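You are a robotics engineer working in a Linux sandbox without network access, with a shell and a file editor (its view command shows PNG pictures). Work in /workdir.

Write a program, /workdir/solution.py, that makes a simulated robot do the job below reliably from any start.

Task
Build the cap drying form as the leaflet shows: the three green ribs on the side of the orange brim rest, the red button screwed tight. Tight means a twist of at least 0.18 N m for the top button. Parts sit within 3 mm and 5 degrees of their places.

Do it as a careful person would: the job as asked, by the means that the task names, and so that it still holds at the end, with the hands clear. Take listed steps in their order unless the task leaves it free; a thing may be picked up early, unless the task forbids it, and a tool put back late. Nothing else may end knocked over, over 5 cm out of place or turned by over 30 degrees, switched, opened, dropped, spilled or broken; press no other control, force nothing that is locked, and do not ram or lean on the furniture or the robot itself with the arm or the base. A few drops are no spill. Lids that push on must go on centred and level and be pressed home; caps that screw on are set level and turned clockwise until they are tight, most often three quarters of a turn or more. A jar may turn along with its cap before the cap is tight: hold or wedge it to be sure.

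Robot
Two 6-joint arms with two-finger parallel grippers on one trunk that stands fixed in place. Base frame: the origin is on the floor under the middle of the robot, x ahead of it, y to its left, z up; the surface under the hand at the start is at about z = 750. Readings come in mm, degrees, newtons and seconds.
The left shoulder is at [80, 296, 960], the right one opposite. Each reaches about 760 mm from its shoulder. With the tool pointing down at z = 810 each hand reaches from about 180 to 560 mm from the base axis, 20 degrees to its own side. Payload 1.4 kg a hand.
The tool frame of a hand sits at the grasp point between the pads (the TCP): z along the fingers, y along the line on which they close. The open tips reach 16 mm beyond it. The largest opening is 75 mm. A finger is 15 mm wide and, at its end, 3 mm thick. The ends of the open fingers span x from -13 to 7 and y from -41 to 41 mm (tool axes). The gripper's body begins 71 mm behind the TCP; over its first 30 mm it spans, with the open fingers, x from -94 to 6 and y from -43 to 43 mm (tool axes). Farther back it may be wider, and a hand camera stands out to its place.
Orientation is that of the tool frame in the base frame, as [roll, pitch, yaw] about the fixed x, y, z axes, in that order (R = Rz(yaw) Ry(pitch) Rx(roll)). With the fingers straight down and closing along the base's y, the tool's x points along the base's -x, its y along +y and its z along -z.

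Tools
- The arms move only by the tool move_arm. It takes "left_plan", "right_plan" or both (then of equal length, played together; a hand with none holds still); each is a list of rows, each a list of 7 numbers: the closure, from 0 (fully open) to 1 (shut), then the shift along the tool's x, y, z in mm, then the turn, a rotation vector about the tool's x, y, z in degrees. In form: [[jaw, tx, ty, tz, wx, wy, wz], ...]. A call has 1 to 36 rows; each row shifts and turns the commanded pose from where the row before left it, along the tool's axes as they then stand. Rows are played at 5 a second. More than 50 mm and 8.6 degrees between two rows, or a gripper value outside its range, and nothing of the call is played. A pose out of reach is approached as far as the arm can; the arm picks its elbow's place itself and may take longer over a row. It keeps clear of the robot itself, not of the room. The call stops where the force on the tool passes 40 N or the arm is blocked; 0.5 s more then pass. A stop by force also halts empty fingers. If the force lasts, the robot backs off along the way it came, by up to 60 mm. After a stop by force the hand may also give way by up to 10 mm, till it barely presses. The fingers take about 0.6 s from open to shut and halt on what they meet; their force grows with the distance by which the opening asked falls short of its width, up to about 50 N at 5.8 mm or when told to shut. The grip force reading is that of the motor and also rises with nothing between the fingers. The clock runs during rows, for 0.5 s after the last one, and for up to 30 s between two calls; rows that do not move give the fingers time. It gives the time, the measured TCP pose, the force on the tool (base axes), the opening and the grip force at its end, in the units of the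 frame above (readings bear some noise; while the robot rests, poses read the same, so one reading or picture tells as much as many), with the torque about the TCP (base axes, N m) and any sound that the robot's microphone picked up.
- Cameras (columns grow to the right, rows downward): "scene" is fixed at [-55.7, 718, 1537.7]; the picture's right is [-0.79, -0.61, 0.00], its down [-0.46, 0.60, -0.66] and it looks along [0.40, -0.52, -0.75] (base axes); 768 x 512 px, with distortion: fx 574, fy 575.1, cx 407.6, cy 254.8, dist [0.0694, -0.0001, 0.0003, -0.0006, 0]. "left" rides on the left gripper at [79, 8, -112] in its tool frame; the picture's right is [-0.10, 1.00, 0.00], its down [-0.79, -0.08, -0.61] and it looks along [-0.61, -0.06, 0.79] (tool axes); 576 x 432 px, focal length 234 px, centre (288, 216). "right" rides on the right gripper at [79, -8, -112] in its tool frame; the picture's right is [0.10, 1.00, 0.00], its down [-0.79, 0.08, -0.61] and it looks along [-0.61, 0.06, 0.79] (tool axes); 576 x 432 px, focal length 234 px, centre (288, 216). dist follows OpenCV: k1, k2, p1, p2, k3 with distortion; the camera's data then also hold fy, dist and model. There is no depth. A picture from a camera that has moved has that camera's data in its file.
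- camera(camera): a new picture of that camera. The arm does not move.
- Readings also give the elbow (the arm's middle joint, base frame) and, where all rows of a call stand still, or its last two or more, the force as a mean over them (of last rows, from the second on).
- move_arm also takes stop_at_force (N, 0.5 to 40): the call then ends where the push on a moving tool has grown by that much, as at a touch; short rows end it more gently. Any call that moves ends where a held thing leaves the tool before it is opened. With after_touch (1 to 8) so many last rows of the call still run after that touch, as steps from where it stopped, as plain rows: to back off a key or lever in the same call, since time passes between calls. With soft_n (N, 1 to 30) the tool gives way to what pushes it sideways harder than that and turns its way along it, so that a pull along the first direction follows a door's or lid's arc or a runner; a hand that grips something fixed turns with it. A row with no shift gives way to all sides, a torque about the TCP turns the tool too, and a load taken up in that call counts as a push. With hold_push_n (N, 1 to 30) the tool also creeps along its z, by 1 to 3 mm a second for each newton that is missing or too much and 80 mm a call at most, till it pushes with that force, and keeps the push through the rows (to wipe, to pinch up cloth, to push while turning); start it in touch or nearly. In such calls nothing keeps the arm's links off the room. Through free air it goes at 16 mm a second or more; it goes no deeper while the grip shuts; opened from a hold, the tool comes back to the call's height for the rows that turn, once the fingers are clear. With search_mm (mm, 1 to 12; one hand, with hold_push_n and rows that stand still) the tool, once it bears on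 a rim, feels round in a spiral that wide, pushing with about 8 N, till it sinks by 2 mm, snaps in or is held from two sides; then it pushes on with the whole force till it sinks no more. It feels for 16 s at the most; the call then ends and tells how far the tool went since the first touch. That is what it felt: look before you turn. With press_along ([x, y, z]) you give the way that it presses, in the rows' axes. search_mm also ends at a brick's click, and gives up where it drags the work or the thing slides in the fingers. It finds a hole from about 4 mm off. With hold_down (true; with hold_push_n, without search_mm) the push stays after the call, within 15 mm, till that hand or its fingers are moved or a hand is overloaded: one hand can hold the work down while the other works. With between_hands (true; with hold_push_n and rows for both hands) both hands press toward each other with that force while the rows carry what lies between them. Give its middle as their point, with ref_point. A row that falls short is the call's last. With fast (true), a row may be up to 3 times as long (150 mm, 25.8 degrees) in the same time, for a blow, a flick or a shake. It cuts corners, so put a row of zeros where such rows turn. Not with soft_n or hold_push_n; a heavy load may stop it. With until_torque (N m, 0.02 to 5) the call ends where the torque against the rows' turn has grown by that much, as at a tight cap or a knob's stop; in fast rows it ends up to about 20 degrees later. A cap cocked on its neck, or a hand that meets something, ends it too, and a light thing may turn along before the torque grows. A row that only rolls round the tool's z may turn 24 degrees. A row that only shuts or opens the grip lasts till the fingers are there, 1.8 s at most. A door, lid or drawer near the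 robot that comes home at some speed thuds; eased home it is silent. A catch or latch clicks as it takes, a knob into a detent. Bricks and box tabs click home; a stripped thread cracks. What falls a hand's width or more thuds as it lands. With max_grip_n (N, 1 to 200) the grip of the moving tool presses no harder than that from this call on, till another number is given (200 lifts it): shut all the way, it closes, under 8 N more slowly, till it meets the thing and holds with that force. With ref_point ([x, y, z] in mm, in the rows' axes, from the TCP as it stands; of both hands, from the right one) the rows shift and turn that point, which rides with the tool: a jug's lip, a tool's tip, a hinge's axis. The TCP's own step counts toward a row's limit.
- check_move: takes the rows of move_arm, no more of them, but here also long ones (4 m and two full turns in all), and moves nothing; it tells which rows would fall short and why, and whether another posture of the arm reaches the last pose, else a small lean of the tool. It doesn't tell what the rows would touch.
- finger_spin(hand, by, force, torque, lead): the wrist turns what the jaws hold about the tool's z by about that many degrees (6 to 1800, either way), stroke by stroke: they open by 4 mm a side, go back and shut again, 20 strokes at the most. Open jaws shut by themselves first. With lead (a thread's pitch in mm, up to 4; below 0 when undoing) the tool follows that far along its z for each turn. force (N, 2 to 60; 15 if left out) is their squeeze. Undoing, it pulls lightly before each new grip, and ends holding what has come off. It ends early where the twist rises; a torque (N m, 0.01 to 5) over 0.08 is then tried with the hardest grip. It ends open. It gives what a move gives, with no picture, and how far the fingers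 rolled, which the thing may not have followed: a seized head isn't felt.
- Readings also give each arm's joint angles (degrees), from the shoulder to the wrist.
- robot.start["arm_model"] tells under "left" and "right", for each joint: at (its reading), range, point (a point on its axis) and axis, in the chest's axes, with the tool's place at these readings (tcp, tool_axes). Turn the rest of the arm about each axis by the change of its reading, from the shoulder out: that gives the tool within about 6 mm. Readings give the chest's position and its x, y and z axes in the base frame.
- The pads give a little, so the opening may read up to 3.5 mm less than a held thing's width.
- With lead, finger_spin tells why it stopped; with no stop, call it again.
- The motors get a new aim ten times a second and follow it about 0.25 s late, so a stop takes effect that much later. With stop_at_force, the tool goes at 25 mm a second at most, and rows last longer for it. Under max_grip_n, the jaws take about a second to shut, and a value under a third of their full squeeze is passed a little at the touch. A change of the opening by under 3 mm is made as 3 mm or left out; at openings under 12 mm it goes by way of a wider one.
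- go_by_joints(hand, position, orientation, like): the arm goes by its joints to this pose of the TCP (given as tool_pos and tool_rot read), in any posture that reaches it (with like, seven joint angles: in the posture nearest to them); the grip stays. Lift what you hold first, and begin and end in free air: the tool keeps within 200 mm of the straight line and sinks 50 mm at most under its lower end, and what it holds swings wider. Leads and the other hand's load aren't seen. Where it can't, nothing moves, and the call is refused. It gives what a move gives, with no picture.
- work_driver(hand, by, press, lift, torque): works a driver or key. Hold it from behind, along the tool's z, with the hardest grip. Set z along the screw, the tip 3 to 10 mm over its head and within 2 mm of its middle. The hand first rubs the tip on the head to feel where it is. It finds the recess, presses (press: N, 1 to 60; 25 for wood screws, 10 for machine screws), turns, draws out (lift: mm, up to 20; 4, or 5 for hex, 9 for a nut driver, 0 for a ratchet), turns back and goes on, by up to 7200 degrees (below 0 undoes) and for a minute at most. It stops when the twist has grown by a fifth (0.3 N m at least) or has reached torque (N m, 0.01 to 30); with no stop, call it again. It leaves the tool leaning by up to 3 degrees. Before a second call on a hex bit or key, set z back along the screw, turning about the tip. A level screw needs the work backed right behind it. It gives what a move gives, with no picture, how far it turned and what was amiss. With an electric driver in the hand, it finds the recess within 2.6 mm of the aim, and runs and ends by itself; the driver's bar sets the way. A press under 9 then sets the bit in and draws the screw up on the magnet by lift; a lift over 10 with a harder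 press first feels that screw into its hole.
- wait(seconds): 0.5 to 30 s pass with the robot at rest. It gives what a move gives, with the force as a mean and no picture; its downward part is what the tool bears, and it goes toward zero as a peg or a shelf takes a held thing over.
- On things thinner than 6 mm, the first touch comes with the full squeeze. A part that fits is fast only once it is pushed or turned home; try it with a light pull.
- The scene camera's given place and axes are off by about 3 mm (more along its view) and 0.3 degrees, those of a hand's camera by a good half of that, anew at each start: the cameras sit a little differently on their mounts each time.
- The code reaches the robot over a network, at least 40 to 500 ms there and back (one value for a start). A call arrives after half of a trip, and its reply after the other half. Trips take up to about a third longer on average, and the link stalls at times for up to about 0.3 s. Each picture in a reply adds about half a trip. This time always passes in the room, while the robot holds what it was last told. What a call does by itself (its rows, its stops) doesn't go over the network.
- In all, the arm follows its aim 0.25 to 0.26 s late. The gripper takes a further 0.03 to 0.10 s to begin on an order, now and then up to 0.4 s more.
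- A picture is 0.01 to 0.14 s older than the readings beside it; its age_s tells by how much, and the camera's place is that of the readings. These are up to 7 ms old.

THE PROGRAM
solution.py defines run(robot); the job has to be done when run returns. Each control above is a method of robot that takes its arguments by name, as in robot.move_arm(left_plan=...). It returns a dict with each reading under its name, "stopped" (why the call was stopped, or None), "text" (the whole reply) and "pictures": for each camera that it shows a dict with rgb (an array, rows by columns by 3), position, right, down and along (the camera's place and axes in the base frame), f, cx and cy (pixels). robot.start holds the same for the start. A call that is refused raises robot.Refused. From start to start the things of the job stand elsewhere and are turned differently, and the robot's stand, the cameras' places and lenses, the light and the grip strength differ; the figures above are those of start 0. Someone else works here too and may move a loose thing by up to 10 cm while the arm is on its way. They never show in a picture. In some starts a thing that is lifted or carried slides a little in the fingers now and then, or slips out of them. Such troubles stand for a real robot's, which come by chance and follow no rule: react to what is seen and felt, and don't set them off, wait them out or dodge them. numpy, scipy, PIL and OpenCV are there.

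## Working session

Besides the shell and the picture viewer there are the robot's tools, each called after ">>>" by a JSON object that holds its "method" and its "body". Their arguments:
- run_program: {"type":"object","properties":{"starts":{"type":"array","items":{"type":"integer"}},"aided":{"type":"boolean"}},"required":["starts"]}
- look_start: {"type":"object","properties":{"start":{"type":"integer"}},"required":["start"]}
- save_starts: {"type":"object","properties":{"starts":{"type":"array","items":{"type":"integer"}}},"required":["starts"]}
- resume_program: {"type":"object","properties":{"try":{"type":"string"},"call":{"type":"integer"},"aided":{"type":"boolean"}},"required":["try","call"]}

Start 0 reads:
clock: 0.0
left_tool_pos: [320.3, 236.9, 1015.6]
left_tool_rot: [179.5, 1.0, 179.9]
left_force: [-0.2, 0.5, 0.6]
left_torque: [-0.02, -0.01, 0.01]
left_gripper_width: 74.9
left_finger_force: 0.0
left_joint angles: [12.1, 8.1, 0.0, 87.6, 83.4, 90.7, 12.0]
left_elbow: [116.0, 288.1, 1221.0]
right_tool_pos: [270.5, -38.5, 983.6]
right_tool_rot: [178.9, 0.3, -179.9]
right_force: [0.8, -0.3, 0.3]
right_torque: [0.06, 0.01, -0.06]
right_gripper_width: 74.9
right_finger_force: 0.1
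right_joint angles: [45.5, 19.8, 0.0, 80.4, 78.8, 89.5, 45.4]
right_elbow: [136.0, -222.1, 1208.0]
chest position: [0.0, 0.1, 960.1]
chest axes: [[1.0, -0.0002, 0.0], [0.0002, 1.0, 0.0], [0.0, 0.0, 1.0]]
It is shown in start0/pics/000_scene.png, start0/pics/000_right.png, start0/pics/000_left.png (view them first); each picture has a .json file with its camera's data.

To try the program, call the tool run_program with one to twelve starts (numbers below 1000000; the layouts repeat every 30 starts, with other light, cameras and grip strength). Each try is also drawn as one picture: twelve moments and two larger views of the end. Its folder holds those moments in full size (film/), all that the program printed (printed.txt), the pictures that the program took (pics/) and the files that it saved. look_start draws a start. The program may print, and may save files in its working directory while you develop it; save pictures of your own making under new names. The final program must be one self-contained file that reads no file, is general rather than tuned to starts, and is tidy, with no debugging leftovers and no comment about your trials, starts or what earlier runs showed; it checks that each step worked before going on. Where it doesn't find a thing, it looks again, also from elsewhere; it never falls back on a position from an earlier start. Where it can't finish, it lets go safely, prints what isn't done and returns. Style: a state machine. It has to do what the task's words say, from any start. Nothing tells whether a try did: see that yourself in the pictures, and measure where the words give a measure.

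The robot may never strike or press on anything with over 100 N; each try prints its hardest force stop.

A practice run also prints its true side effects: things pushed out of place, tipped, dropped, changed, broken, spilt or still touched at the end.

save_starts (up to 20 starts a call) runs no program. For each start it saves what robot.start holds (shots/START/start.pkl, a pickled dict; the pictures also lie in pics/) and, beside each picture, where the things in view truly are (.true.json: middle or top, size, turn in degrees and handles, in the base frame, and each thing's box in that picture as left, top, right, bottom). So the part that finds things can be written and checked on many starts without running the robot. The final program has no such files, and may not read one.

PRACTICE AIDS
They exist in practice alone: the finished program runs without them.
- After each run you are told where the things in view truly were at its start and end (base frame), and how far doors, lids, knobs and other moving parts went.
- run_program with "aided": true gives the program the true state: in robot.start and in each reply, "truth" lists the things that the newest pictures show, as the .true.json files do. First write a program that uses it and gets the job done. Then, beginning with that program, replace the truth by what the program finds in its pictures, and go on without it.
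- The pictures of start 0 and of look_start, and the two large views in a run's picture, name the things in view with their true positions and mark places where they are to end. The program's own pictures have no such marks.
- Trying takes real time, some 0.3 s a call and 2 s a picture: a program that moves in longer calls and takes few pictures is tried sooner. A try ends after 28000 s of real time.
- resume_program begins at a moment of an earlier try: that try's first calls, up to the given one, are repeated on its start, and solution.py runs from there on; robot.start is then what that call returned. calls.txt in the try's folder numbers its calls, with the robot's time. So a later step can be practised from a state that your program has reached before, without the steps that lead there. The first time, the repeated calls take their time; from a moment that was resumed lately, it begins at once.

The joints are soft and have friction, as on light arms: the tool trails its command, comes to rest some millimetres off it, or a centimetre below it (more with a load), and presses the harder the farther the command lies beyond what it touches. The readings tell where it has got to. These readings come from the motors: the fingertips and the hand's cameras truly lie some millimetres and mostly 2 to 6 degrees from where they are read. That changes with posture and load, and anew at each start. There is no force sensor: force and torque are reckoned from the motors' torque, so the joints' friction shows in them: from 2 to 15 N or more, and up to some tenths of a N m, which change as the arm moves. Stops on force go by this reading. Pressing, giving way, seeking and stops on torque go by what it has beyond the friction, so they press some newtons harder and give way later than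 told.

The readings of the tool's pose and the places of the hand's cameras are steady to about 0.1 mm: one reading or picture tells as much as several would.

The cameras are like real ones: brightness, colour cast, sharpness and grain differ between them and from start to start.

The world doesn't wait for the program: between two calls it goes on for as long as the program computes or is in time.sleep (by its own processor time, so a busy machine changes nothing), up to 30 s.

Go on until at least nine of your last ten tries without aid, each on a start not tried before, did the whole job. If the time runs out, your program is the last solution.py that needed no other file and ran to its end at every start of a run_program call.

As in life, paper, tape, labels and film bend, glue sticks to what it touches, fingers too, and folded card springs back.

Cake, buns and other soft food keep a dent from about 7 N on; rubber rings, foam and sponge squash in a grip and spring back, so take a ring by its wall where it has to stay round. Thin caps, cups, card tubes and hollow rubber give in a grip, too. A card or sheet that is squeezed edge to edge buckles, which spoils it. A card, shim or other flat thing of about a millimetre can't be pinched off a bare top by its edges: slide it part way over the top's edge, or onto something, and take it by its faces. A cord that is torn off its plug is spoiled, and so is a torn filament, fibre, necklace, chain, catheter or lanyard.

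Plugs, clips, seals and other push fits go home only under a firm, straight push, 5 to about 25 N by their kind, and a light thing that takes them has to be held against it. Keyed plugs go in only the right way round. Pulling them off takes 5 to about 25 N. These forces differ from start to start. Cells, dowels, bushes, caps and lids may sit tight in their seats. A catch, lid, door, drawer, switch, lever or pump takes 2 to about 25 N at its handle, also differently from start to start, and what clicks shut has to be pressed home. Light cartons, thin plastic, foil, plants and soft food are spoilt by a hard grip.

```bash
cd /workdir; ls -laR . | head -50; cat start0/pics/*.json; nproc; free -g; python3 -c "import cv2, scipy, numpy, PIL; print(cv2.__version__, scipy.__version__, numpy.__version__, PIL.__version__)"
```

```text
.:
total 16
drwxr-xr-x  4 agent agent 4096 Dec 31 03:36 .
drwxr-xr-x 22 root  root  4096 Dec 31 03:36 ..
drwxr-xr-x  2 agent agent 4096 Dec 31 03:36 pics
drwxr-xr-x  3 agent agent 4096 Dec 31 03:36 start0

./pics:
total 8
drwxr-xr-x 2 agent agent 4096 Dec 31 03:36 .
drwxr-xr-x 4 agent agent 4096 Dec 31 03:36 ..

./start0:
total 12
drwxr-xr-x 3 agent agent 4096 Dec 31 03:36 .
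drwxr-xr-x 4 agent agent 4096 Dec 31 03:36 ..
drwxr-xr-x 2 agent agent 4096 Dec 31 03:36 pics

./start0/pics:
total 1152
drwxr-xr-x 2 agent agent   4096 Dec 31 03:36 .
drwxr-xr-x 3 agent agent   4096 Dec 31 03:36 ..
-rw-r--r-- 1 agent agent    196 Jan  1  1970 000_left.json
-rw-r--r-- 1 agent agent 322756 Jan  1  1970 000_left.png
-rw-r--r-- 1 agent agent    194 Jan  1  1970 000_right.json
-rw-r--r-- 1 agent agent 353819 Jan  1  1970 000_right.png
-rw-r--r-- 1 agent agent    276 Jan  1  1970 000_scene.json
-rw-r--r-- 1 agent agent 477314 Jan  1  1970 000_scene.png
{"position": [240.8, 243.7, 1126.9], "right": [0.0989, 0.995, 0.0105], "down": [0.7758, -0.0837, 0.6253], "along": [0.6231, -0.0537, -0.7803], "f": 233.6, "cx": 288.0, "cy": 216.0, "age_s": 0.025}{"position": [190.5, -48.2, 1095.5], "right": [-0.1002, 0.9948, 0.0178], "down": [0.7832, 0.0678, 0.618], "along": [0.6136, 0.0759, -0.7859], "f": 233.6, "cx": 288.0, "cy": 216.0, "age_s": 0.03}{"position": [-55.7, 718.0, 1537.7], "right": [-0.7928, -0.6095, 0.0], "down": [-0.4592, 0.5973, -0.6575], "along": [0.4008, -0.5213, -0.7534], "f": 574.0, "cx": 407.6, "cy": 254.8, "fy": 575.1, "dist": [0.0694, -0.0001, 0.0003, -0.0006, 0], "model": "radial", "age_s": 0.016}2
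               total        used        free      shared  buff/cache   available
Mem:               3           0           3           0           0           3
Swap:              0           0           0
4.12.0 1.16.1 2.3.5 12.3.0
```

View /workdir/start0/pics/000_scene.png

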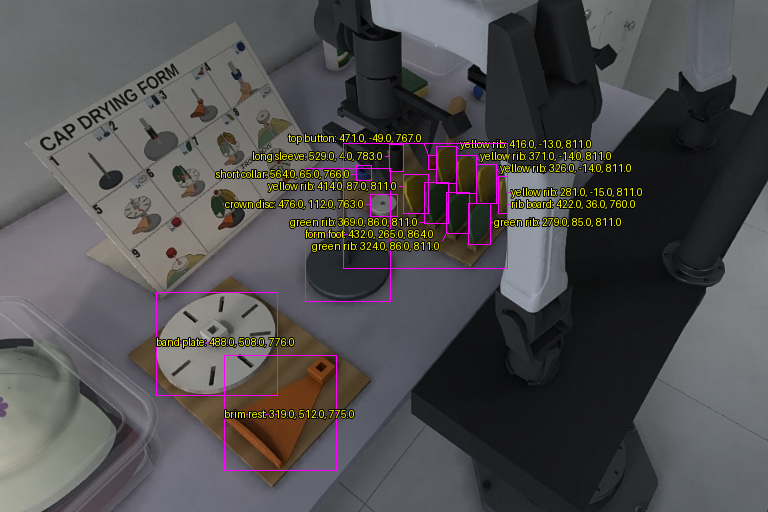

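View /workdir/start0/pics/000_right.png

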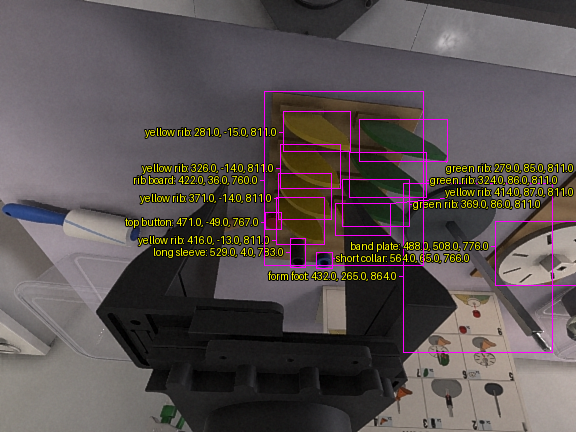

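View /workdir/start0/pics/000_left.png

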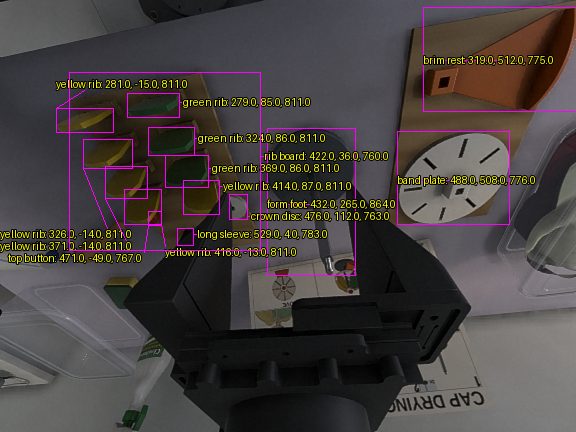

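>>> {"method": "save_starts", "body": {"starts": [0,1,2,3,4,5,6,7,8,9,10,11,12,13,14,15,16,17,18,19]}}

```text
shots/0: start.pkl, pics/000_scene.true.json, pics/000_right.true.json, pics/000_left.true.json
shots/1: start.pkl, pics/000_scene.true.json, pics/000_right.true.json, pics/000_left.true.json
shots/2: start.pkl, pics/000_scene.true.json, pics/000_right.true.json, pics/000_left.true.json
shots/3: start.pkl, pics/000_scene.true.json, pics/000_right.true.json, pics/000_left.true.json
shots/4: start.pkl, pics/000_scene.true.json, pics/000_right.true.json, pics/000_left.true.json
shots/5: start.pkl, pics/000_scene.true.json, pics/000_right.true.json, pics/000_left.true.json
shots/6: start.pkl, pics/000_scene.true.json, pics/000_right.true.json, pics/000_left.true.json
shots/7: start.pkl, pics/000_scene.true.json, pics/000_right.true.json, pics/000_left.true.json
shots/8: start.pkl, pics/000_scene.true.json, pics/000_right.true.json, pics/000_left.true.json
shots/9: start.pkl, pics/000_scene.true.json, pics/000_right.true.json, pics/000_left.true.json
shots/10: start.pkl, pics/000_scene.true.json, pics/000_right.true.json, pics/000_left.true.json
shots/11: start.pkl, pics/000_scene.true.json, pics/000_right.true.json, pics/000_left.true.json
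shots/12: start.pkl, pics/000_scene.true.json, pics/000_right.true.json, pics/000_left.true.json
shots/13: start.pkl, pics/000_scene.true.json, pics/000_right.true.json, pics/000_left.true.json
shots/14: start.pkl, pics/000_scene.true.json, pics/000_right.true.json, pics/000_left.true.json
shots/15: start.pkl, pics/000_scene.true.json, pics/000_right.true.json, pics/000_left.true.json
shots/16: start.pkl, pics/000_scene.true.json, pics/000_right.true.json, pics/000_left.true.json
shots/17: start.pkl, pics/000_scene.true.json, pics/000_right.true.json, pics/000_left.true.json
shots/18: start.pkl, pics/000_scene.true.json, pics/000_right.true.json, pics/000_left.true.json
shots/19: start.pkl, pics/000_scene.true.json, pics/000_right.true.json, pics/000_left.true.json
```

>>> {"method": "save_starts", "body": {"starts": [20,21,22,23,24,25,26,27,28,29]}}

```text
shots/20: start.pkl, pics/000_scene.true.json, pics/000_right.true.json, pics/000_left.true.json
shots/21: start.pkl, pics/000_scene.true.json, pics/000_right.true.json, pics/000_left.true.json
shots/22: start.pkl, pics/000_scene.true.json, pics/000_right.true.json, pics/000_left.true.json
shots/23: start.pkl, pics/000_scene.true.json, pics/000_right.true.json, pics/000_left.true.json
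shots/24: start.pkl, pics/000_scene.true.json, pics/000_right.true.json, pics/000_left.true.json
shots/25: start.pkl, pics/000_scene.true.json, pics/000_right.true.json, pics/000_left.true.json
shots/26: start.pkl, pics/000_scene.true.json, pics/000_right.true.json, pics/000_left.true.json
shots/27: start.pkl, pics/000_scene.true.json, pics/000_right.true.json, pics/000_left.true.json
shots/28: start.pkl, pics/000_scene.true.json, pics/000_right.true.json, pics/000_left.true.json
shots/29: start.pkl, pics/000_scene.true.json, pics/000_right.true.json, pics/000_left.true.json
```

```bash
cd /workdir; ls -R shots/0; cat shots/0/pics/000_scene.true.json; python3 -c "
import pickle
s=pickle.load(open('shots/0/start.pkl','rb'))
for k,v in s.items():
    if k=='pictures':
        for c,p in v.items(): print(c,{a:(b if a!='rgb' else b.shape) for a,b in p.items()})
    else: print(k,repr(v))
"
```

```text
shots/0:
pics
start.pkl

shots/0/pics:
000_left.json
000_left.png
000_left.true.json
000_right.json
000_right.png
000_right.true.json
000_scene.json
000_scene.png
000_scene.true.json
{"time_s": 0.0, "things": [{"name": "form foot", "centre": [432.0, 265.0, 864.0], "size": [150.0, 150.0, 227.0], "yaw": 105.0, "tilt": 0, "foot_top_z": [750.0, 977.0], "box": [305, 168, 390, 301]}, {"name": "long sleeve", "centre": [529.0, 4.0, 783.0], "size": [28.0, 27.0, 50.0], "yaw": -164.0, "tilt": 0, "foot_top_z": [758.0, 808.0], "box": [389, 144, 403, 171]}, {"name": "brim rest", "centre": [319.0, 512.0, 775.0], "size": [112.0, 153.0, 34.0], "yaw": 179.0, "tilt": 0, "foot_top_z": [758.0, 792.0], "box": [224, 355, 336, 470]}, {"name": "short collar", "centre": [564.0, 65.0, 766.0], "size": [32.0, 30.0, 16.0], "yaw": -89.0, "tilt": 0, "foot_top_z": [758.0, 774.0], "box": [356, 165, 371, 180]},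 {"name": "band plate", "centre": [488.0, 508.0, 776.0], "size": [178.0, 178.0, 36.0], "yaw": -91.0, "tilt": 0, "foot_top_z": [758.0, 794.0], "box": [156, 292, 277, 395]}, {"name": "crown disc", "centre": [476.0, 112.0, 763.0], "size": [52.0, 51.0, 10.0], "yaw": -1.0, "tilt": 0, "foot_top_z": [758.0, 768.0], "box": [370, 194, 397, 216]}, {"name": "green rib", "centre": [279.0, 85.0, 811.0], "size": [71.0, 6.0, 104.0], "yaw": -89.0, "tilt": 0, "foot_top_z": [759.0, 863.0], "box": [468, 203, 490, 244]}, {"name": "green rib", "centre": [324.0, 86.0, 811.0], "size": [71.0, 6.0, 104.0], "yaw": -89.0, "tilt": 0, "foot_top_z": [759.0, 863.0], "box": [446, 192, 469, 233]}, {"name": "green rib", "centre": [369.0, 86.0, 811.0], "size": [71.0, 6.0, 104.0], "yaw": -89.0, "tilt": 0, "foot_top_z": [759.0, 863.0], "box": [424, 182, 448, 223]}, {"name": "yellow rib", "centre": [414.0, 87.0, 811.0], "size": [71.0, 6.0, 104.0], "yaw": -89.0, "tilt": 0, "foot_top_z": [759.0, 863.0], "box": [403, 174, 428, 213]}, {"name": "yellow rib", "centre": [281.0, -15.0, 811.0], "size": [71.0, 6.0, 104.0], "yaw": -89.0, "tilt": 0, "foot_top_z": [759.0, 863.0], "box": [498, 176, 507, 213]}, {"name": "yellow rib", "centre": [326.0, -14.0, 811.0], "size": [71.0, 6.0, 104.0], "yaw": -89.0, "tilt": 0, "foot_top_z": [759.0, 863.0], "box": [476, 164, 496, 203]}, {"name": "yellow rib", "centre": [371.0, -14.0, 811.0], "size": [71.0, 6.0, 104.0], "yaw": -89.0, "tilt": 0, "foot_top_z": [759.0, 863.0], "box": [456, 155, 476, 193]}, {"name": "yellow rib", "centre": [416.0, -13.0, 811.0], "size": [71.0, 6.0, 104.0], "yaw": -89.0, "tilt": 0, "foot_top_z": [759.0, 863.0], "box": [436, 146, 456, 183]}, {"name": "top button", "centre": [471.0, -49.0, 767.0], "size": [28.0, 28.0, 18.0], "yaw": 110.0, "tilt": 0, "foot_top_z":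 [758.0, 776.0], "box": [428, 155, 437, 169]}, {"name": "rib board", "centre": [422.0, 36.0, 760.0], "size": [200.0, 325.0, 21.0], "yaw": -89.0, "tilt": 0, "foot_top_z": [750.0, 771.0], "box": [343, 143, 507, 268]}]}stopped None
text 'clock: 0.0\nleft_tool_pos: [320.3, 236.9, 1015.6]\nleft_tool_rot: [179.5, 1.0, 179.9]\nleft_force: [-0.2, 0.5, 0.6]\nleft_torque: [-0.02, -0.01, 0.01]\nleft_gripper_width: 74.9\nleft_finger_force: 0.0\nleft_joint angles: [12.1, 8.1, 0.0, 87.6, 83.4, 90.7, 12.0]\nleft_elbow: [116.0, 288.1, 1221.0]\nright_tool_pos: [270.5, -38.5, 983.6]\nright_tool_rot: [178.9, 0.3, -179.9]\nright_force: [0.8, -0.3, 0.3]\nright_torque: [0.06, 0.01, -0.06]\nright_gripper_width: 74.9\nright_finger_force: 0.1\nright_joint angles: [45.5, 19.8, 0.0, 80.4, 78.8, 89.5, 45.4]\nright_elbow: [136.0, -222.1, 1208.0]\nchest position: [0.0, 0.1, 960.1]\nchest axes: [[1.0, -0.0002, 0.0], [0.0002, 1.0, 0.0], [0.0, 0.0, 1.0]]'
clock 0.0
left_tool_pos [320.3, 236.9, 1015.6]
left_tool_rot [179.5, 1.0, 179.9]
left_force [-0.2, 0.5, 0.6]
left_torque [-0.02, -0.01, 0.01]
left_gripper_width 74.9
left_finger_force 0.0
left_joint angles [12.1, 8.1, 0.0, 87.6, 83.4, 90.7, 12.0]
left_elbow [116.0, 288.1, 1221.0]
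right_tool_pos [270.5, -38.5, 983.6]
right_tool_rot [178.9, 0.3, -179.9]
right_force [0.8, -0.3, 0.3]
right_torque [0.06, 0.01, -0.06]
right_gripper_width 74.9
right_finger_force 0.1
right_joint angles [45.5, 19.8, 0.0, 80.4, 78.8, 89.5, 45.4]
right_elbow [136.0, -222.1, 1208.0]
chest position [0.0, 0.1, 960.1]
chest axes [[1.0, -0.0002, 0.0], [0.0002, 1.0, 0.0], [0.0, 0.0, 1.0]]
scene {'position': array([ -55.7,  718. , 1537.7]), 'right': array([-0.7928, -0.6095,  0.    ]), 'down': array([-0.4592,  0.5973, -0.6575]), 'along': array([ 0.4008, -0.5213, -0.7534]), 'f': 574.0, 'cx': 407.6, 'cy': 254.8, 'fy': 575.1, 'dist': array([ 0.0694, -0.0001,  0.0003, -0.0006,  0.    ]), 'model': 'radial', 'age_s': 0.016, 'rgb': (512, 768, 3)}
right {'position': array([ 190.5,  -48.2, 1095.5]), 'right': array([-0.1002,  0.9948,  0.0178]), 'down': array([0.7832, 0.0678, 0.618 ]), 'along': array([ 0.6136,  0.0759, -0.7859]), 'f': 233.6, 'cx': 288.0, 'cy': 216.0, 'age_s': 0.03, 'rgb': (432, 576, 3)}
left {'position': array([ 240.8,  243.7, 1126.9]), 'right': array([0.0989, 0.995 , 0.0105]), 'down': array([ 0.7758, -0.0837,  0.6253]), 'along': array([ 0.6231, -0.0537, -0.7803]), 'f': 233.6, 'cx': 288.0, 'cy': 216.0, 'age_s': 0.025, 'rgb': (432, 576, 3)}
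arm_model {'left': {'at': [12.09, 8.11, 0.0, 87.58, 83.42, 90.72, 12.0], 'range': [[-148.0, 173.0], [-88.0, 118.0], [0.0, 0.0], [2.0, 175.0], [-88.0, 88.0], [2.0, 178.0], [-118.0, 118.0]], 'point': [[60.0, 300.0, -40.9], [79.6, 295.8, 0.0], [79.6, 295.8, 0.0], [116.0, 288.0, 261.4], [360.2, 235.7, 296.7], [399.9, 227.2, 223.4], [361.9, 235.8, 187.5]], 'axis': [[0.0, 0.0, -1.0], [0.2095, 0.9778, 0.0], [0.0, 0.0, 0.0], [0.2095, 0.9778, 0.0], [0.2095, 0.9778, 0.0], [0.9777, -0.2094, 0.0154], [-0.0177, -0.009, 0.9998]], 'slides': [False, False, False, False, False, False, False], 'tcp': [320.2, 237.0, 55.7], 'tool_axes': [[-0.9998, 0.0015, -0.0177], [0.0013, 1.0, 0.009], [0.0177, 0.009, -0.9998]]}, 'right': {'at': [45.54, 19.77, 0.0, 80.43, 78.81, 89.48, 45.39], 'range': [[-148.0, 173.0], [-88.0, 118.0], [0.0, 0.0], [2.0, 175.0], [-88.0, 88.0], [2.0, 178.0], [-118.0, 118.0]], 'point': [[60.0, -300.0, -40.9], [74.0, -285.7, 0.0], [74.0, -285.7, 0.0], [136.5, -222.0, 248.4], [312.9, -42.3, 264.1], [341.5, -13.2, 190.8], [314.0, -40.7, 154.8]], 'axis': [[0.0, 0.0, 1.0], [-0.7137, 0.7004, 0.0], [0.0, 0.0, 0.0], [-0.7137, 0.7004, 0.0], [-0.7137, 0.7004, 0.0], [-0.7003, -0.7136, -0.0172], [0.0055, 0.0187, -0.9998]], 'slides': [False, False, False, False, False, False, False], 'tcp': [270.7, -38.4, 23.6], 'tool_axes': [[-1.0, -0.0026, -0.0056], [-0.0027, 0.9998, 0.0186], [0.0055, 0.0187, -0.9998]]}}
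```

```bash
cd /workdir; mkdir -p v; python3 -c "
import cv2
im=cv2.imread('shots/0/pics/000_scene.png')
cv2.imwrite('v/a.png',cv2.resize(im,None,fx=2,fy=2,interpolation=cv2.INTER_CUBIC))
c=im[10:310,10:330]
cv2.imwrite('v/b.png',cv2.convertScaleAbs(cv2.resize(c,None,fx=4,fy=4,interpolation=cv2.INTER_CUBIC),alpha=1.6))
"
python3 - <<'E'
import json,glob
for s in range(30):
    T={}
    for c in ['scene','left','right']:
        for t in json.load(open(f'/workdir/shots/{s}/pics/000_{c}.true.json'))['things']:
            T[(t['name'],tuple(t['centre']))]=t
    print(s, len(T), ' | '.join(f"{t['name'][:10]} {[int(x) for x in t['centre'][:2]]} {int(t['yaw'])}" for k,t in T.items() if 'rib' not in t['name'] or 'board' in t['name']))
E
```

```text
0 16 form foot [432, 265] 105 | long sleev [529, 4] -164 | brim rest [319, 512] 179 | short coll [564, 65] -89 | band plate [488, 508] -91 | crown disc [476, 112] -1 | top button [471, -49] 110 | rib board [422, 36] -89
1 16 form foot [480, 56] 16 | long sleev [592, -176] 48 | brim rest [335, 284] -178 | short coll [542, -251] -96 | band plate [504, 288] -88 | crown disc [501, -87] 16 | top button [603, -252] -90 | rib board [460, -170] -90
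2 16 form foot [475, 77] -89 | long sleev [571, -213] -146 | brim rest [444, 306] 179 | short coll [633, -95] 146 | band plate [613, 303] -91 | crown disc [630, -190] -92 | top button [666, -245] -92 | rib board [527, -158] -92
3 16 form foot [328, 127] -61 | long sleev [503, -38] -90 | brim rest [240, 406] 15 | short coll [453, -208] -23 | band plate [447, 369] -90 | crown disc [440, -139] -54 | top button [394, -61] 63 | rib board [360, -120] -90
4 16 form foot [464, 122] -133 | long sleev [612, -183] 5 | brim rest [365, 381] 180 | short coll [628, -113] 62 | band plate [534, 358] -90 | crown disc [544, -47] 85 | top button [517, -179] 7 | rib board [460, -120] -90
5 16 form foot [529, 275] 116 | long sleev [527, 36] -134 | brim rest [335, 483] 11 | short coll [608, 93] -68 | band plate [505, 502] -88 | crown disc [540, 105] 57 | top button [577, -28] 175 | plate boar [436, 500] -88
6 16 form foot [521, 74] 90 | long sleev [472, -143] -76 | brim rest [315, 283] -171 | short coll [579, -97] -57 | band plate [504, 316] -7 | crown disc [569, -213] -157 | top button [443, -202] 68 | rib board [410, -170] -90
7 16 form foot [479, 74] 160 | long sleev [520, -92] -147 | brim rest [379, 310] -176 | short coll [504, -245] 89 | band plate [548, 319] -86 | crown disc [527, -178] 25 | top button [617, -106] -164 | rib board [460, -170] -90
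8 16 form foot [430, 216] 84 | long sleev [603, 62] -90 | brim rest [386, 494] 2 | short coll [578, -74] 138 | band plate [561, 451] -89 | crown disc [546, 31] 4 | top button [492, -84] 60 | lint rolle [565, -458] 82
9 16 form foot [594, 67] -99 | long sleev [556, -233] -33 | brim rest [407, 304] 180 | short coll [547, -176] 94 | band plate [576, 302] -90 | crown disc [615, -198] -90 | top button [585, -125] -48 | rib board [510, -170] -90
10 16 form foot [509, 208] 57 | long sleev [608, -54] -21 | brim rest [326, 566] 32 | short coll [581, -106] -155 | band plate [533, 469] -89 | crown disc [529, 10] 163 | top button [491, -106] 156 | rib board [460, -20] -90
11 16 form foot [422, 173] -125 | long sleev [496, -129] -157 | brim rest [320, 414] 118 | short coll [598, -66] -144 | band plate [517, 419] -88 | crown disc [528, -38] 30 | top button [608, -135] -86 | rib board [460, -64] -86
12 16 form foot [373, 254] 91 | long sleev [479, 85] -131 | brim rest [311, 442] -180 | short coll [554, 100] -109 | band plate [470, 505] -90 | crown disc [485, 1] -24 | top button [556, -1] -175 | rib board [411, 39] -88
13 16 form foot [531, 240] -178 | long sleev [513, 68] -116 | brim rest [334, 514] 179 | short coll [601, 49] -91 | band plate [519, 515] -83 | crown disc [563, -4] -91 | top button [493, -8] -107 | lint rolle [565, -408] 82
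14 16 form foot [475, 121] -179 | long sleev [553, -38] -90 | brim rest [301, 322] 175 | short coll [453, -211] -98 | band plate [489, 349] -72 | crown disc [559, -169] -48 | top button [468, -90] 55 | rib board [410, -120] -90
15 16 form foot [441, 209] -142 | long sleev [545, 39] 117 | brim rest [359, 470] -164 | short coll [603, 6] -90 | band plate [552, 481] 90 | crown disc [565, -48] -90 | top button [507, -29] -97 | rib board [460, -20] -90
16 16 form foot [559, 81] -102 | long sleev [577, -93] -42 | brim rest [325, 313] 48 | short coll [603, -144] -90 | band plate [530, 301] -92 | crown disc [604, -232] 173 | top button [508, -186] -81 | rib board [460, -170] -90
17 16 form foot [555, 190] 7 | long sleev [502, 15] -34 | brim rest [319, 529] 140 | short coll [550, 44] 11 | band plate [529, 450] -90 | crown disc [610, -52] 126 | top button [517, -101] -161 | lint rolle [565, -458] 82
18 16 form foot [475, 261] -68 | long sleev [590, 2] -10 | brim rest [364, 523] -180 | short coll [557, 106] -77 | band plate [533, 522] -90 | crown disc [522, -10] 60 | top button [615, 45] 173 | lint rolle [565, -408] 82
19 16 form foot [481, 114] 77 | long sleev [441, -105] -141 | brim rest [308, 364] -180 | short coll [502, -84] -69 | band plate [477, 364] -90 | crown disc [512, -144] -92 | top button [549, -199] -92 | rib board [408, -113] -92
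20 16 form foot [481, 71] -78 | long sleev [616, -97] -172 | brim rest [375, 318] 179 | short coll [530, -121] 133 | band plate [544, 315] -91 | crown disc [537, -191] -73 | top button [609, -165] 100 | rib board [467, -164] -92
21 16 form foot [412, 66] -30 | long sleev [502, -251] -18 | brim rest [357, 267] 114 | short coll [603, -144] -90 | band plate [553, 312] -88 | crown disc [586, -231] -122 | top button [546, -113] 80 | rib board [460, -170] -90
22 16 form foot [384, 123] -110 | long sleev [503, -38] -90 | brim rest [271, 366] -179 | short coll [444, -176] -11 | band plate [440, 368] -89 | crown disc [438, -78] -53 | top button [515, -185] -36 | rib board [360, -120] -90
23 16 form foot [436, 249] -80 | long sleev [566, 28] -136 | brim rest [287, 595] 163 | short coll [470, 74] 132 | band plate [476, 505] -94 | crown disc [453, -23] 68 | top button [561, 99] -82 | lint rolle [515, -408] 82
24 16 form foot [453, 52] 107 | long sleev [494, -162] -80 | brim rest [366, 255] 98 | short coll [603, -144] -90 | band plate [555, 303] -90 | crown disc [605, -219] -58 | top button [549, -109] 12 | rib board [460, -170] -90
25 16 form foot [470, 126] 99 | long sleev [603, -43] -93 | brim rest [374, 363] 174 | short coll [540, -71] 157 | band plate [552, 366] -93 | crown disc [596, -152] -56 | top button [479, -210] 87 | rib board [457, -118] -93
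26 16 form foot [410, 229] 163 | long sleev [558, 13] 27 | brim rest [321, 467] 176 | short coll [471, 37] 69 | band plate [490, 454] -94 | crown disc [488, -38] 172 | top button [429, -19] -169 | lint rolle [515, -458] 82
27 16 form foot [460, 142] 102 | long sleev [503, -38] -90 | brim rest [250, 372] 174 | short coll [440, -207] 11 | band plate [417, 352] -89 | crown disc [477, -96] -93 | top button [408, -57] -40 | rib board [360, -120] -90
28 16 form foot [366, 97] -158 | long sleev [447, -51] -2 | brim rest [232, 337] 180 | short coll [519, -118] 38 | band plate [400, 336] -90 | crown disc [435, -117] 107 | top button [427, -204] -39 | rib board [360, -120] -90
29 16 form foot [393, 116] -100 | long sleev [461, -43] 109 | brim rest [245, 281] 87 | short coll [519, -90] 95 | band plate [429, 350] -90 | crown disc [503, -161] 108 | top button [397, -72] -64 | rib board [360, -120] -90
```

View /workdir/v/a.png

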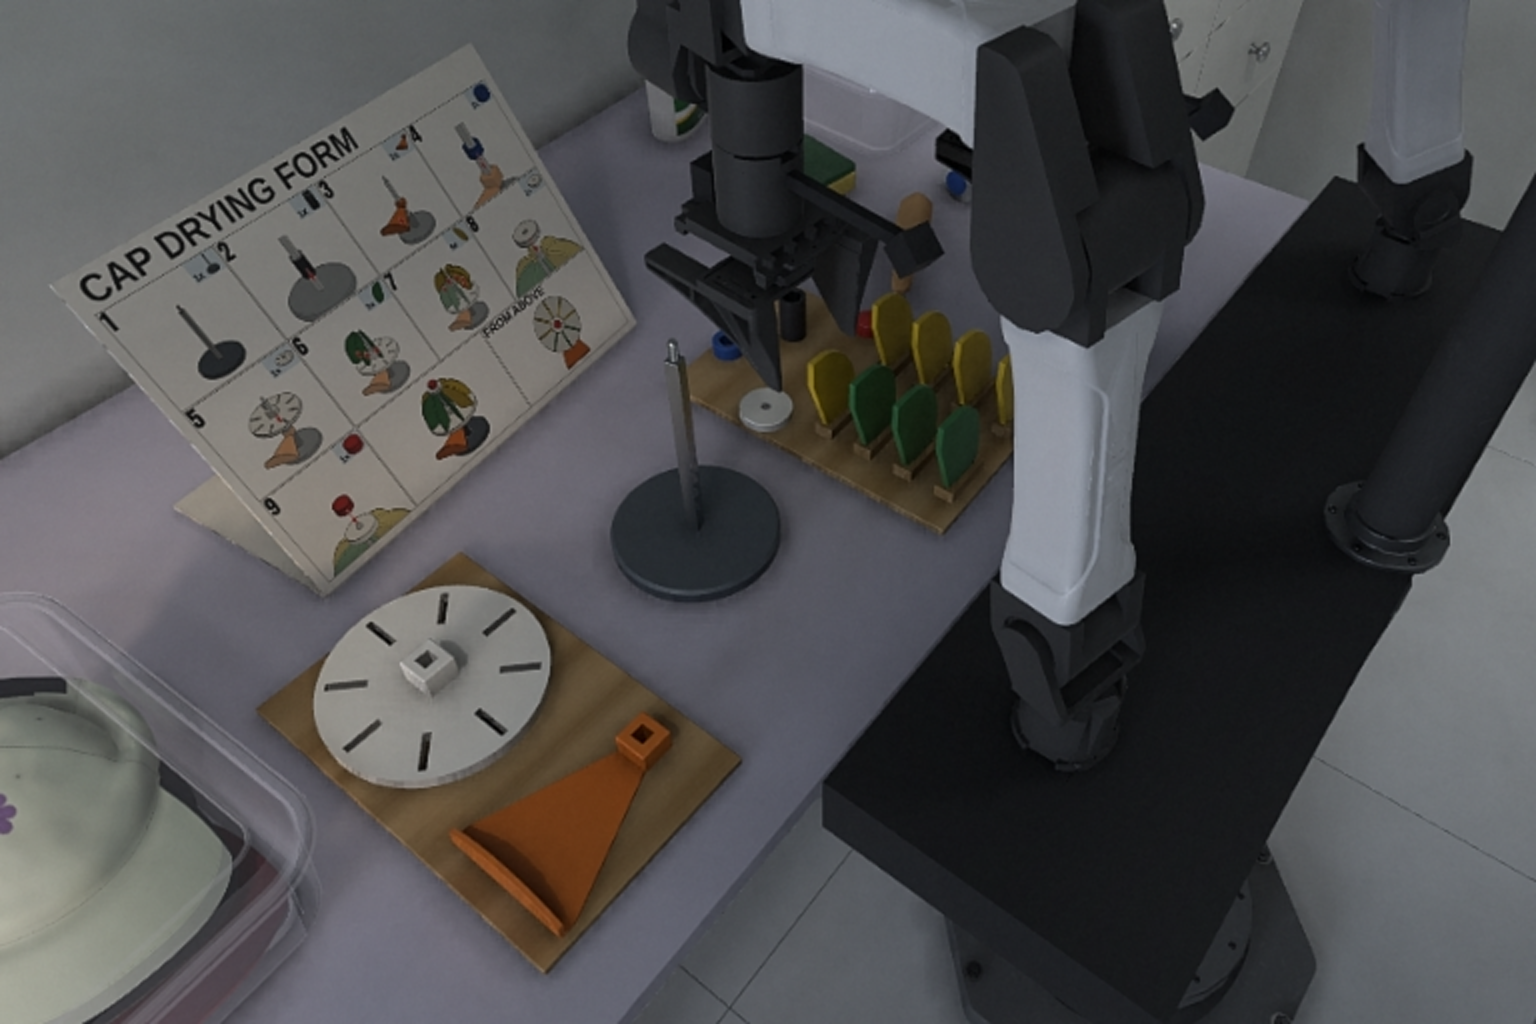

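View /workdir/v/b.png

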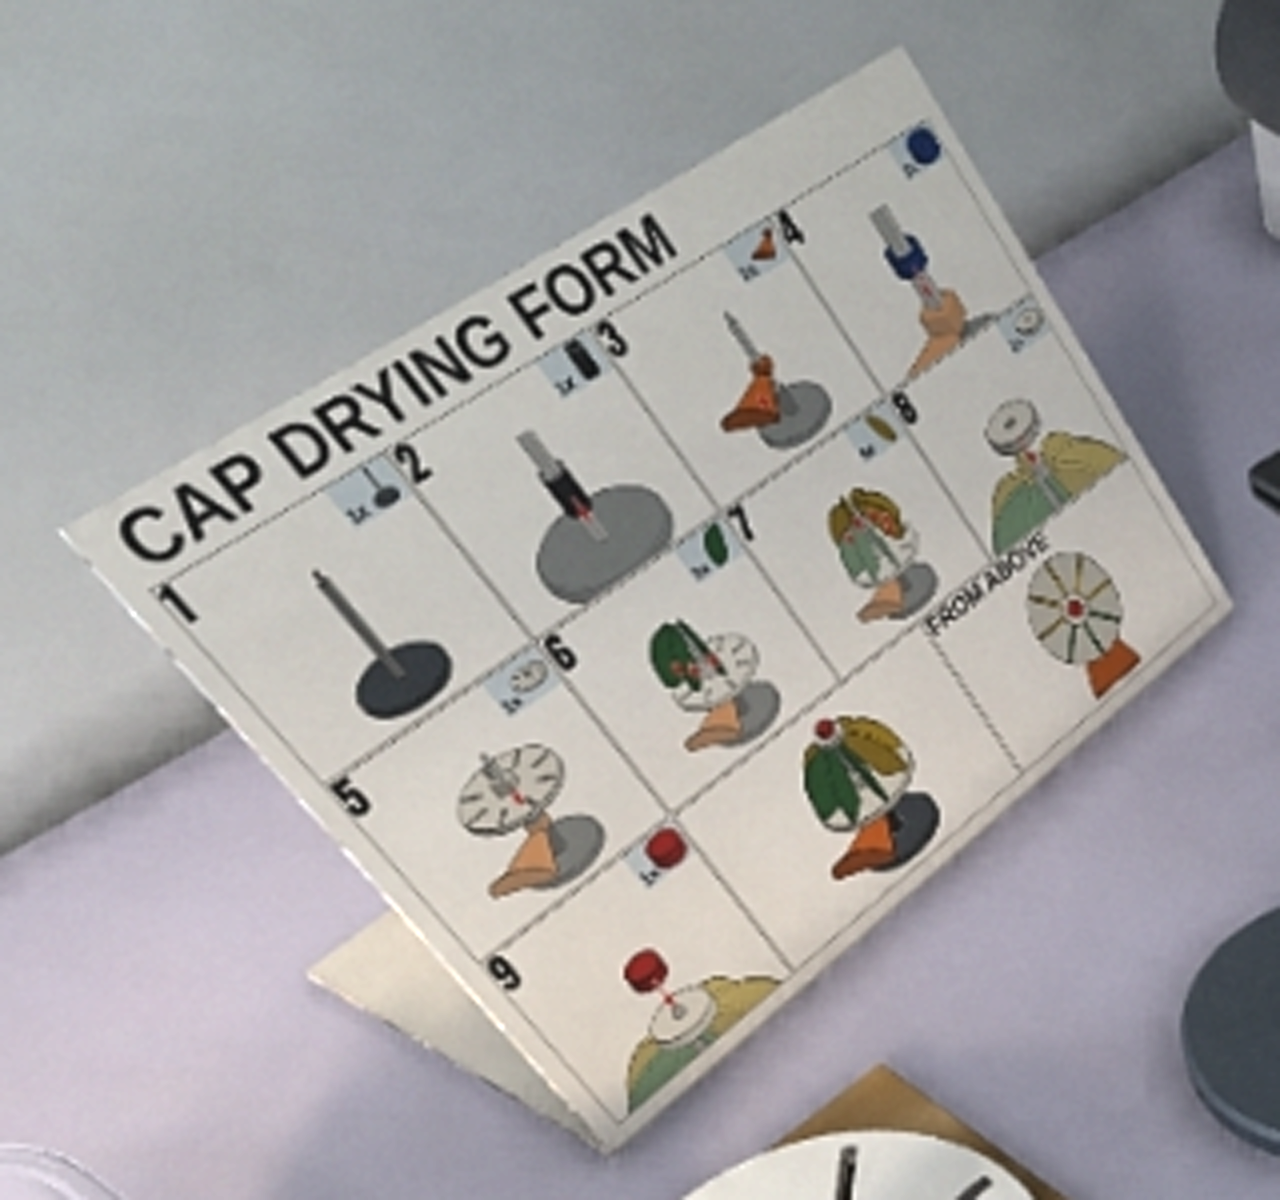

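```bash
cd /workdir; python3 -c "
import cv2, numpy as np
for k in range(3):
    ims=[cv2.imread(f'shots/{s}/pics/000_scene.png') for s in range(1+6*k,7+6*k)]
    ims=[cv2.resize(i,(768,512)) for i in ims]
    cv2.imwrite(f'v/m{k}.png',np.vstack([np.hstack(ims[0:2]),np.hstack(ims[2:4]),np.hstack(ims[4:6])]))
"
python3 - <<'E'
import pickle, numpy as np
np.set_printoptions(precision=2,suppress=True,linewidth=200)
for s in range(30):
    d=pickle.load(open(f'/workdir/shots/{s}/start.pkl','rb'))
    p=d['pictures']['scene']
    print(s,p['position'],p['along'],p['f'],p['rgb'].shape,p.get('model'),d['pictures']['left']['f'],d['pictures']['left'].get('model'),d['left_tool_pos'],d['right_tool_pos'],d['chest position'])
E
```

```text
0 [ -55.7  718.  1537.7] [ 0.4  -0.52 -0.75] 574.0 (512, 768, 3) radial 233.6 None [320.3, 236.9, 1015.6] [270.5, -38.5, 983.6] [0.0, 0.1, 960.1]
1 [ 369.9  759.3 1520.4] [ 0.08 -0.72 -0.69] 596.6 (512, 768, 3) radial 233.6 None [262.3, 73.2, 1008.2] [277.9, -186.3, 1010.5] [0.1, -0.1, 960.3]
2 [ 154.3  771.3 1401.1] [ 0.37 -0.72 -0.58] 636.1 (512, 768, 3) radial 233.6 None [270.0, 51.2, 983.0] [326.5, -222.9, 1004.4] [0.1, -0.1, 959.9]
3 [ 190.8  134.7 1826.1] [ 0.15 -0.07 -0.99] 585.8 (512, 768, 3) radial 233.6 None [262.0, 77.2, 983.0] [291.7, -162.5, 982.2] [-0.1, -0.0, 959.9]
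4 [ 280.4  237.6 1797.1] [ 0.13 -0.17 -0.98] 521.9 (512, 768, 3) radial 233.6 None [311.3, 119.7, 983.1] [297.0, -153.6, 1013.1] [-0.1, -0.0, 960.0]
5 [-413.5 1381.3 1762.5] [ 0.47 -0.7  -0.54] 704.9 (512, 768, 3) radial 233.6 None [349.8, 302.0, 982.5] [297.2, -399.2, 979.9] [0.0, 0.0, 959.9]
6 [-107.7 -940.8 2177.5] [ 0.29  0.58 -0.76] 704.9 (512, 768, 3) radial 233.6 None [315.9, 111.0, 983.2] [290.6, -165.1, 982.7] [0.1, -0.0, 959.9]
7 [ 277.1  775.3 1433.1] [ 0.19 -0.75 -0.64] 573.8 (512, 768, 3) radial 233.6 None [273.5, 31.2, 983.2] [280.5, -181.3, 1014.2] [-0.0, 0.1, 960.1]
8 [-203.  -411.2 1558.9] [ 0.63  0.42 -0.66] 704.9 (512, 768, 3) radial 233.6 None [321.2, 230.7, 1016.2] [281.0, -434.8, 979.5] [0.0, -0.1, 959.9]
9 [ -19.4  933.7 1634.1] [ 0.34 -0.7  -0.62] 704.9 (512, 768, 3) radial 233.6 None [272.4, 42.5, 983.3] [236.6, -496.0, 980.9] [-0.0, 0.0, 959.9]
10 [ 302.3 1334.1 1595.9] [ 0.13 -0.8  -0.58] 704.9 (512, 768, 3) radial 233.6 None [292.0, 161.3, 982.9] [280.0, -439.6, 980.4] [0.1, -0.0, 960.3]
11 [ 135.3 -545.4 1681.5] [ 0.22  0.51 -0.83] 499.1 (512, 768, 3) radial 233.6 None [294.7, 159.0, 982.4] [270.9, -454.4, 1008.9] [-0.0, 0.1, 960.0]
12 [-143.4 1191.8 1570.4] [ 0.37 -0.75 -0.55] 704.9 (512, 768, 3) radial 233.6 None [341.4, 323.7, 982.5] [271.5, -28.5, 984.1] [0.1, -0.0, 959.9]
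13 [  62.7 1156.5 1698.8] [ 0.28 -0.69 -0.67] 704.9 (512, 768, 3) radial 233.6 None [310.3, 243.5, 981.8] [292.9, -414.4, 979.6] [-0.1, 0.1, 960.0]
14 [ 144.1  724.  1565.1] [ 0.22 -0.64 -0.74] 564.0 (512, 768, 3) radial 233.6 None [262.5, 68.8, 982.9] [279.5, -182.4, 1021.8] [-0.2, -0.0, 960.0]
15 [-401.1 1369.1 1774. ] [ 0.46 -0.7  -0.54] 704.9 (512, 768, 3) radial 233.6 None [291.2, 168.8, 981.9] [283.5, -429.8, 979.6] [0.1, -0.1, 960.2]
16 [-148.2 -801.2 2233.4] [ 0.34  0.49 -0.8 ] 704.9 (512, 768, 3) radial 233.6 None [263.5, 81.0, 982.8] [317.3, -232.6, 982.5] [-0.0, 0.2, 960.1]
17 [  79.6 -480.2 1729.3] [ 0.24  0.48 -0.84] 486.4 (512, 768, 3) radial 233.6 None [290.0, 169.1, 1025.0] [281.0, -431.1, 978.9] [0.0, -0.1, 960.0]
18 [  11.9 -425.4 1679.5] [ 0.38  0.57 -0.73] 704.9 (512, 768, 3) radial 233.6 None [337.1, 295.8, 981.2] [296.0, -399.2, 979.3] [-0.1, -0.0, 960.0]
19 [ 362.6 -611.7 1429.1] [ 0.07  0.76 -0.65] 650.8 (512, 768, 3) radial 233.6 None [265.0, 77.0, 1021.2] [290.6, -162.3, 982.5] [0.1, -0.1, 960.1]
20 [ 192.9  116.9 1794.1] [ 0.27 -0.15 -0.95] 584.0 (512, 768, 3) radial 233.6 None [271.4, 43.6, 982.8] [340.4, -252.3, 982.4] [0.0, 0.0, 959.9]
21 [ 146.7 -633.9 1618.4] [ 0.22  0.54 -0.81] 505.4 (512, 768, 3) radial 233.6 None [270.5, 48.2, 982.5] [231.5, -496.8, 980.4] [0.0, 0.2, 960.0]
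22 [ 207.9  895.3 1372.8] [ 0.15 -0.81 -0.57] 620.3 (512, 768, 3) radial 233.6 None [265.5, 62.5, 1021.2] [339.8, -201.3, 983.1] [0.1, 0.0, 960.0]
23 [ 252.1 -611.4 1635.6] [ 0.07  0.73 -0.68] 704.9 (512, 768, 3) radial 233.6 None [319.9, 231.6, 1026.9] [299.2, -394.9, 980.2] [-0.2, 0.1, 959.8]
24 [ 139.8  805.6 1414.2] [ 0.33 -0.75 -0.57] 698.1 (512, 768, 3) radial 233.6 None [272.7, 37.0, 983.1] [287.9, -169.1, 1007.1] [0.1, 0.1, 960.2]
25 [ -68.8 -795.  2214.6] [ 0.31  0.53 -0.79] 704.9 (512, 768, 3) radial 233.6 None [306.1, 136.7, 983.4] [310.4, -120.1, 982.8] [0.1, 0.2, 960.2]
26 [ 213.1 -216.7 1856.5] [ 0.15  0.36 -0.92] 704.9 (512, 768, 3) radial 233.6 None [301.6, 254.9, 982.6] [290.8, -417.2, 981.2] [0.0, -0.0, 960.1]
27 [  78.2 -901.  1591.5] [ 0.17  0.8  -0.58] 704.9 (512, 768, 3) radial 233.6 None [311.5, 115.1, 983.2] [293.1, -158.5, 981.8] [-0.0, 0.0, 959.9]
28 [ 152.5  817.6 1402.9] [ 0.18 -0.77 -0.61] 590.0 (512, 768, 3) radial 233.6 None [317.8, 114.0, 982.9] [293.5, -157.2, 1022.3] [-0.0, 0.0, 959.9]
29 [-447.7  678.7 2286. ] [ 0.44 -0.39 -0.81] 704.9 (512, 768, 3) radial 233.6 None [319.3, 104.9, 981.9] [249.1, -476.1, 1027.6] [-0.1, -0.1, 960.2]
```

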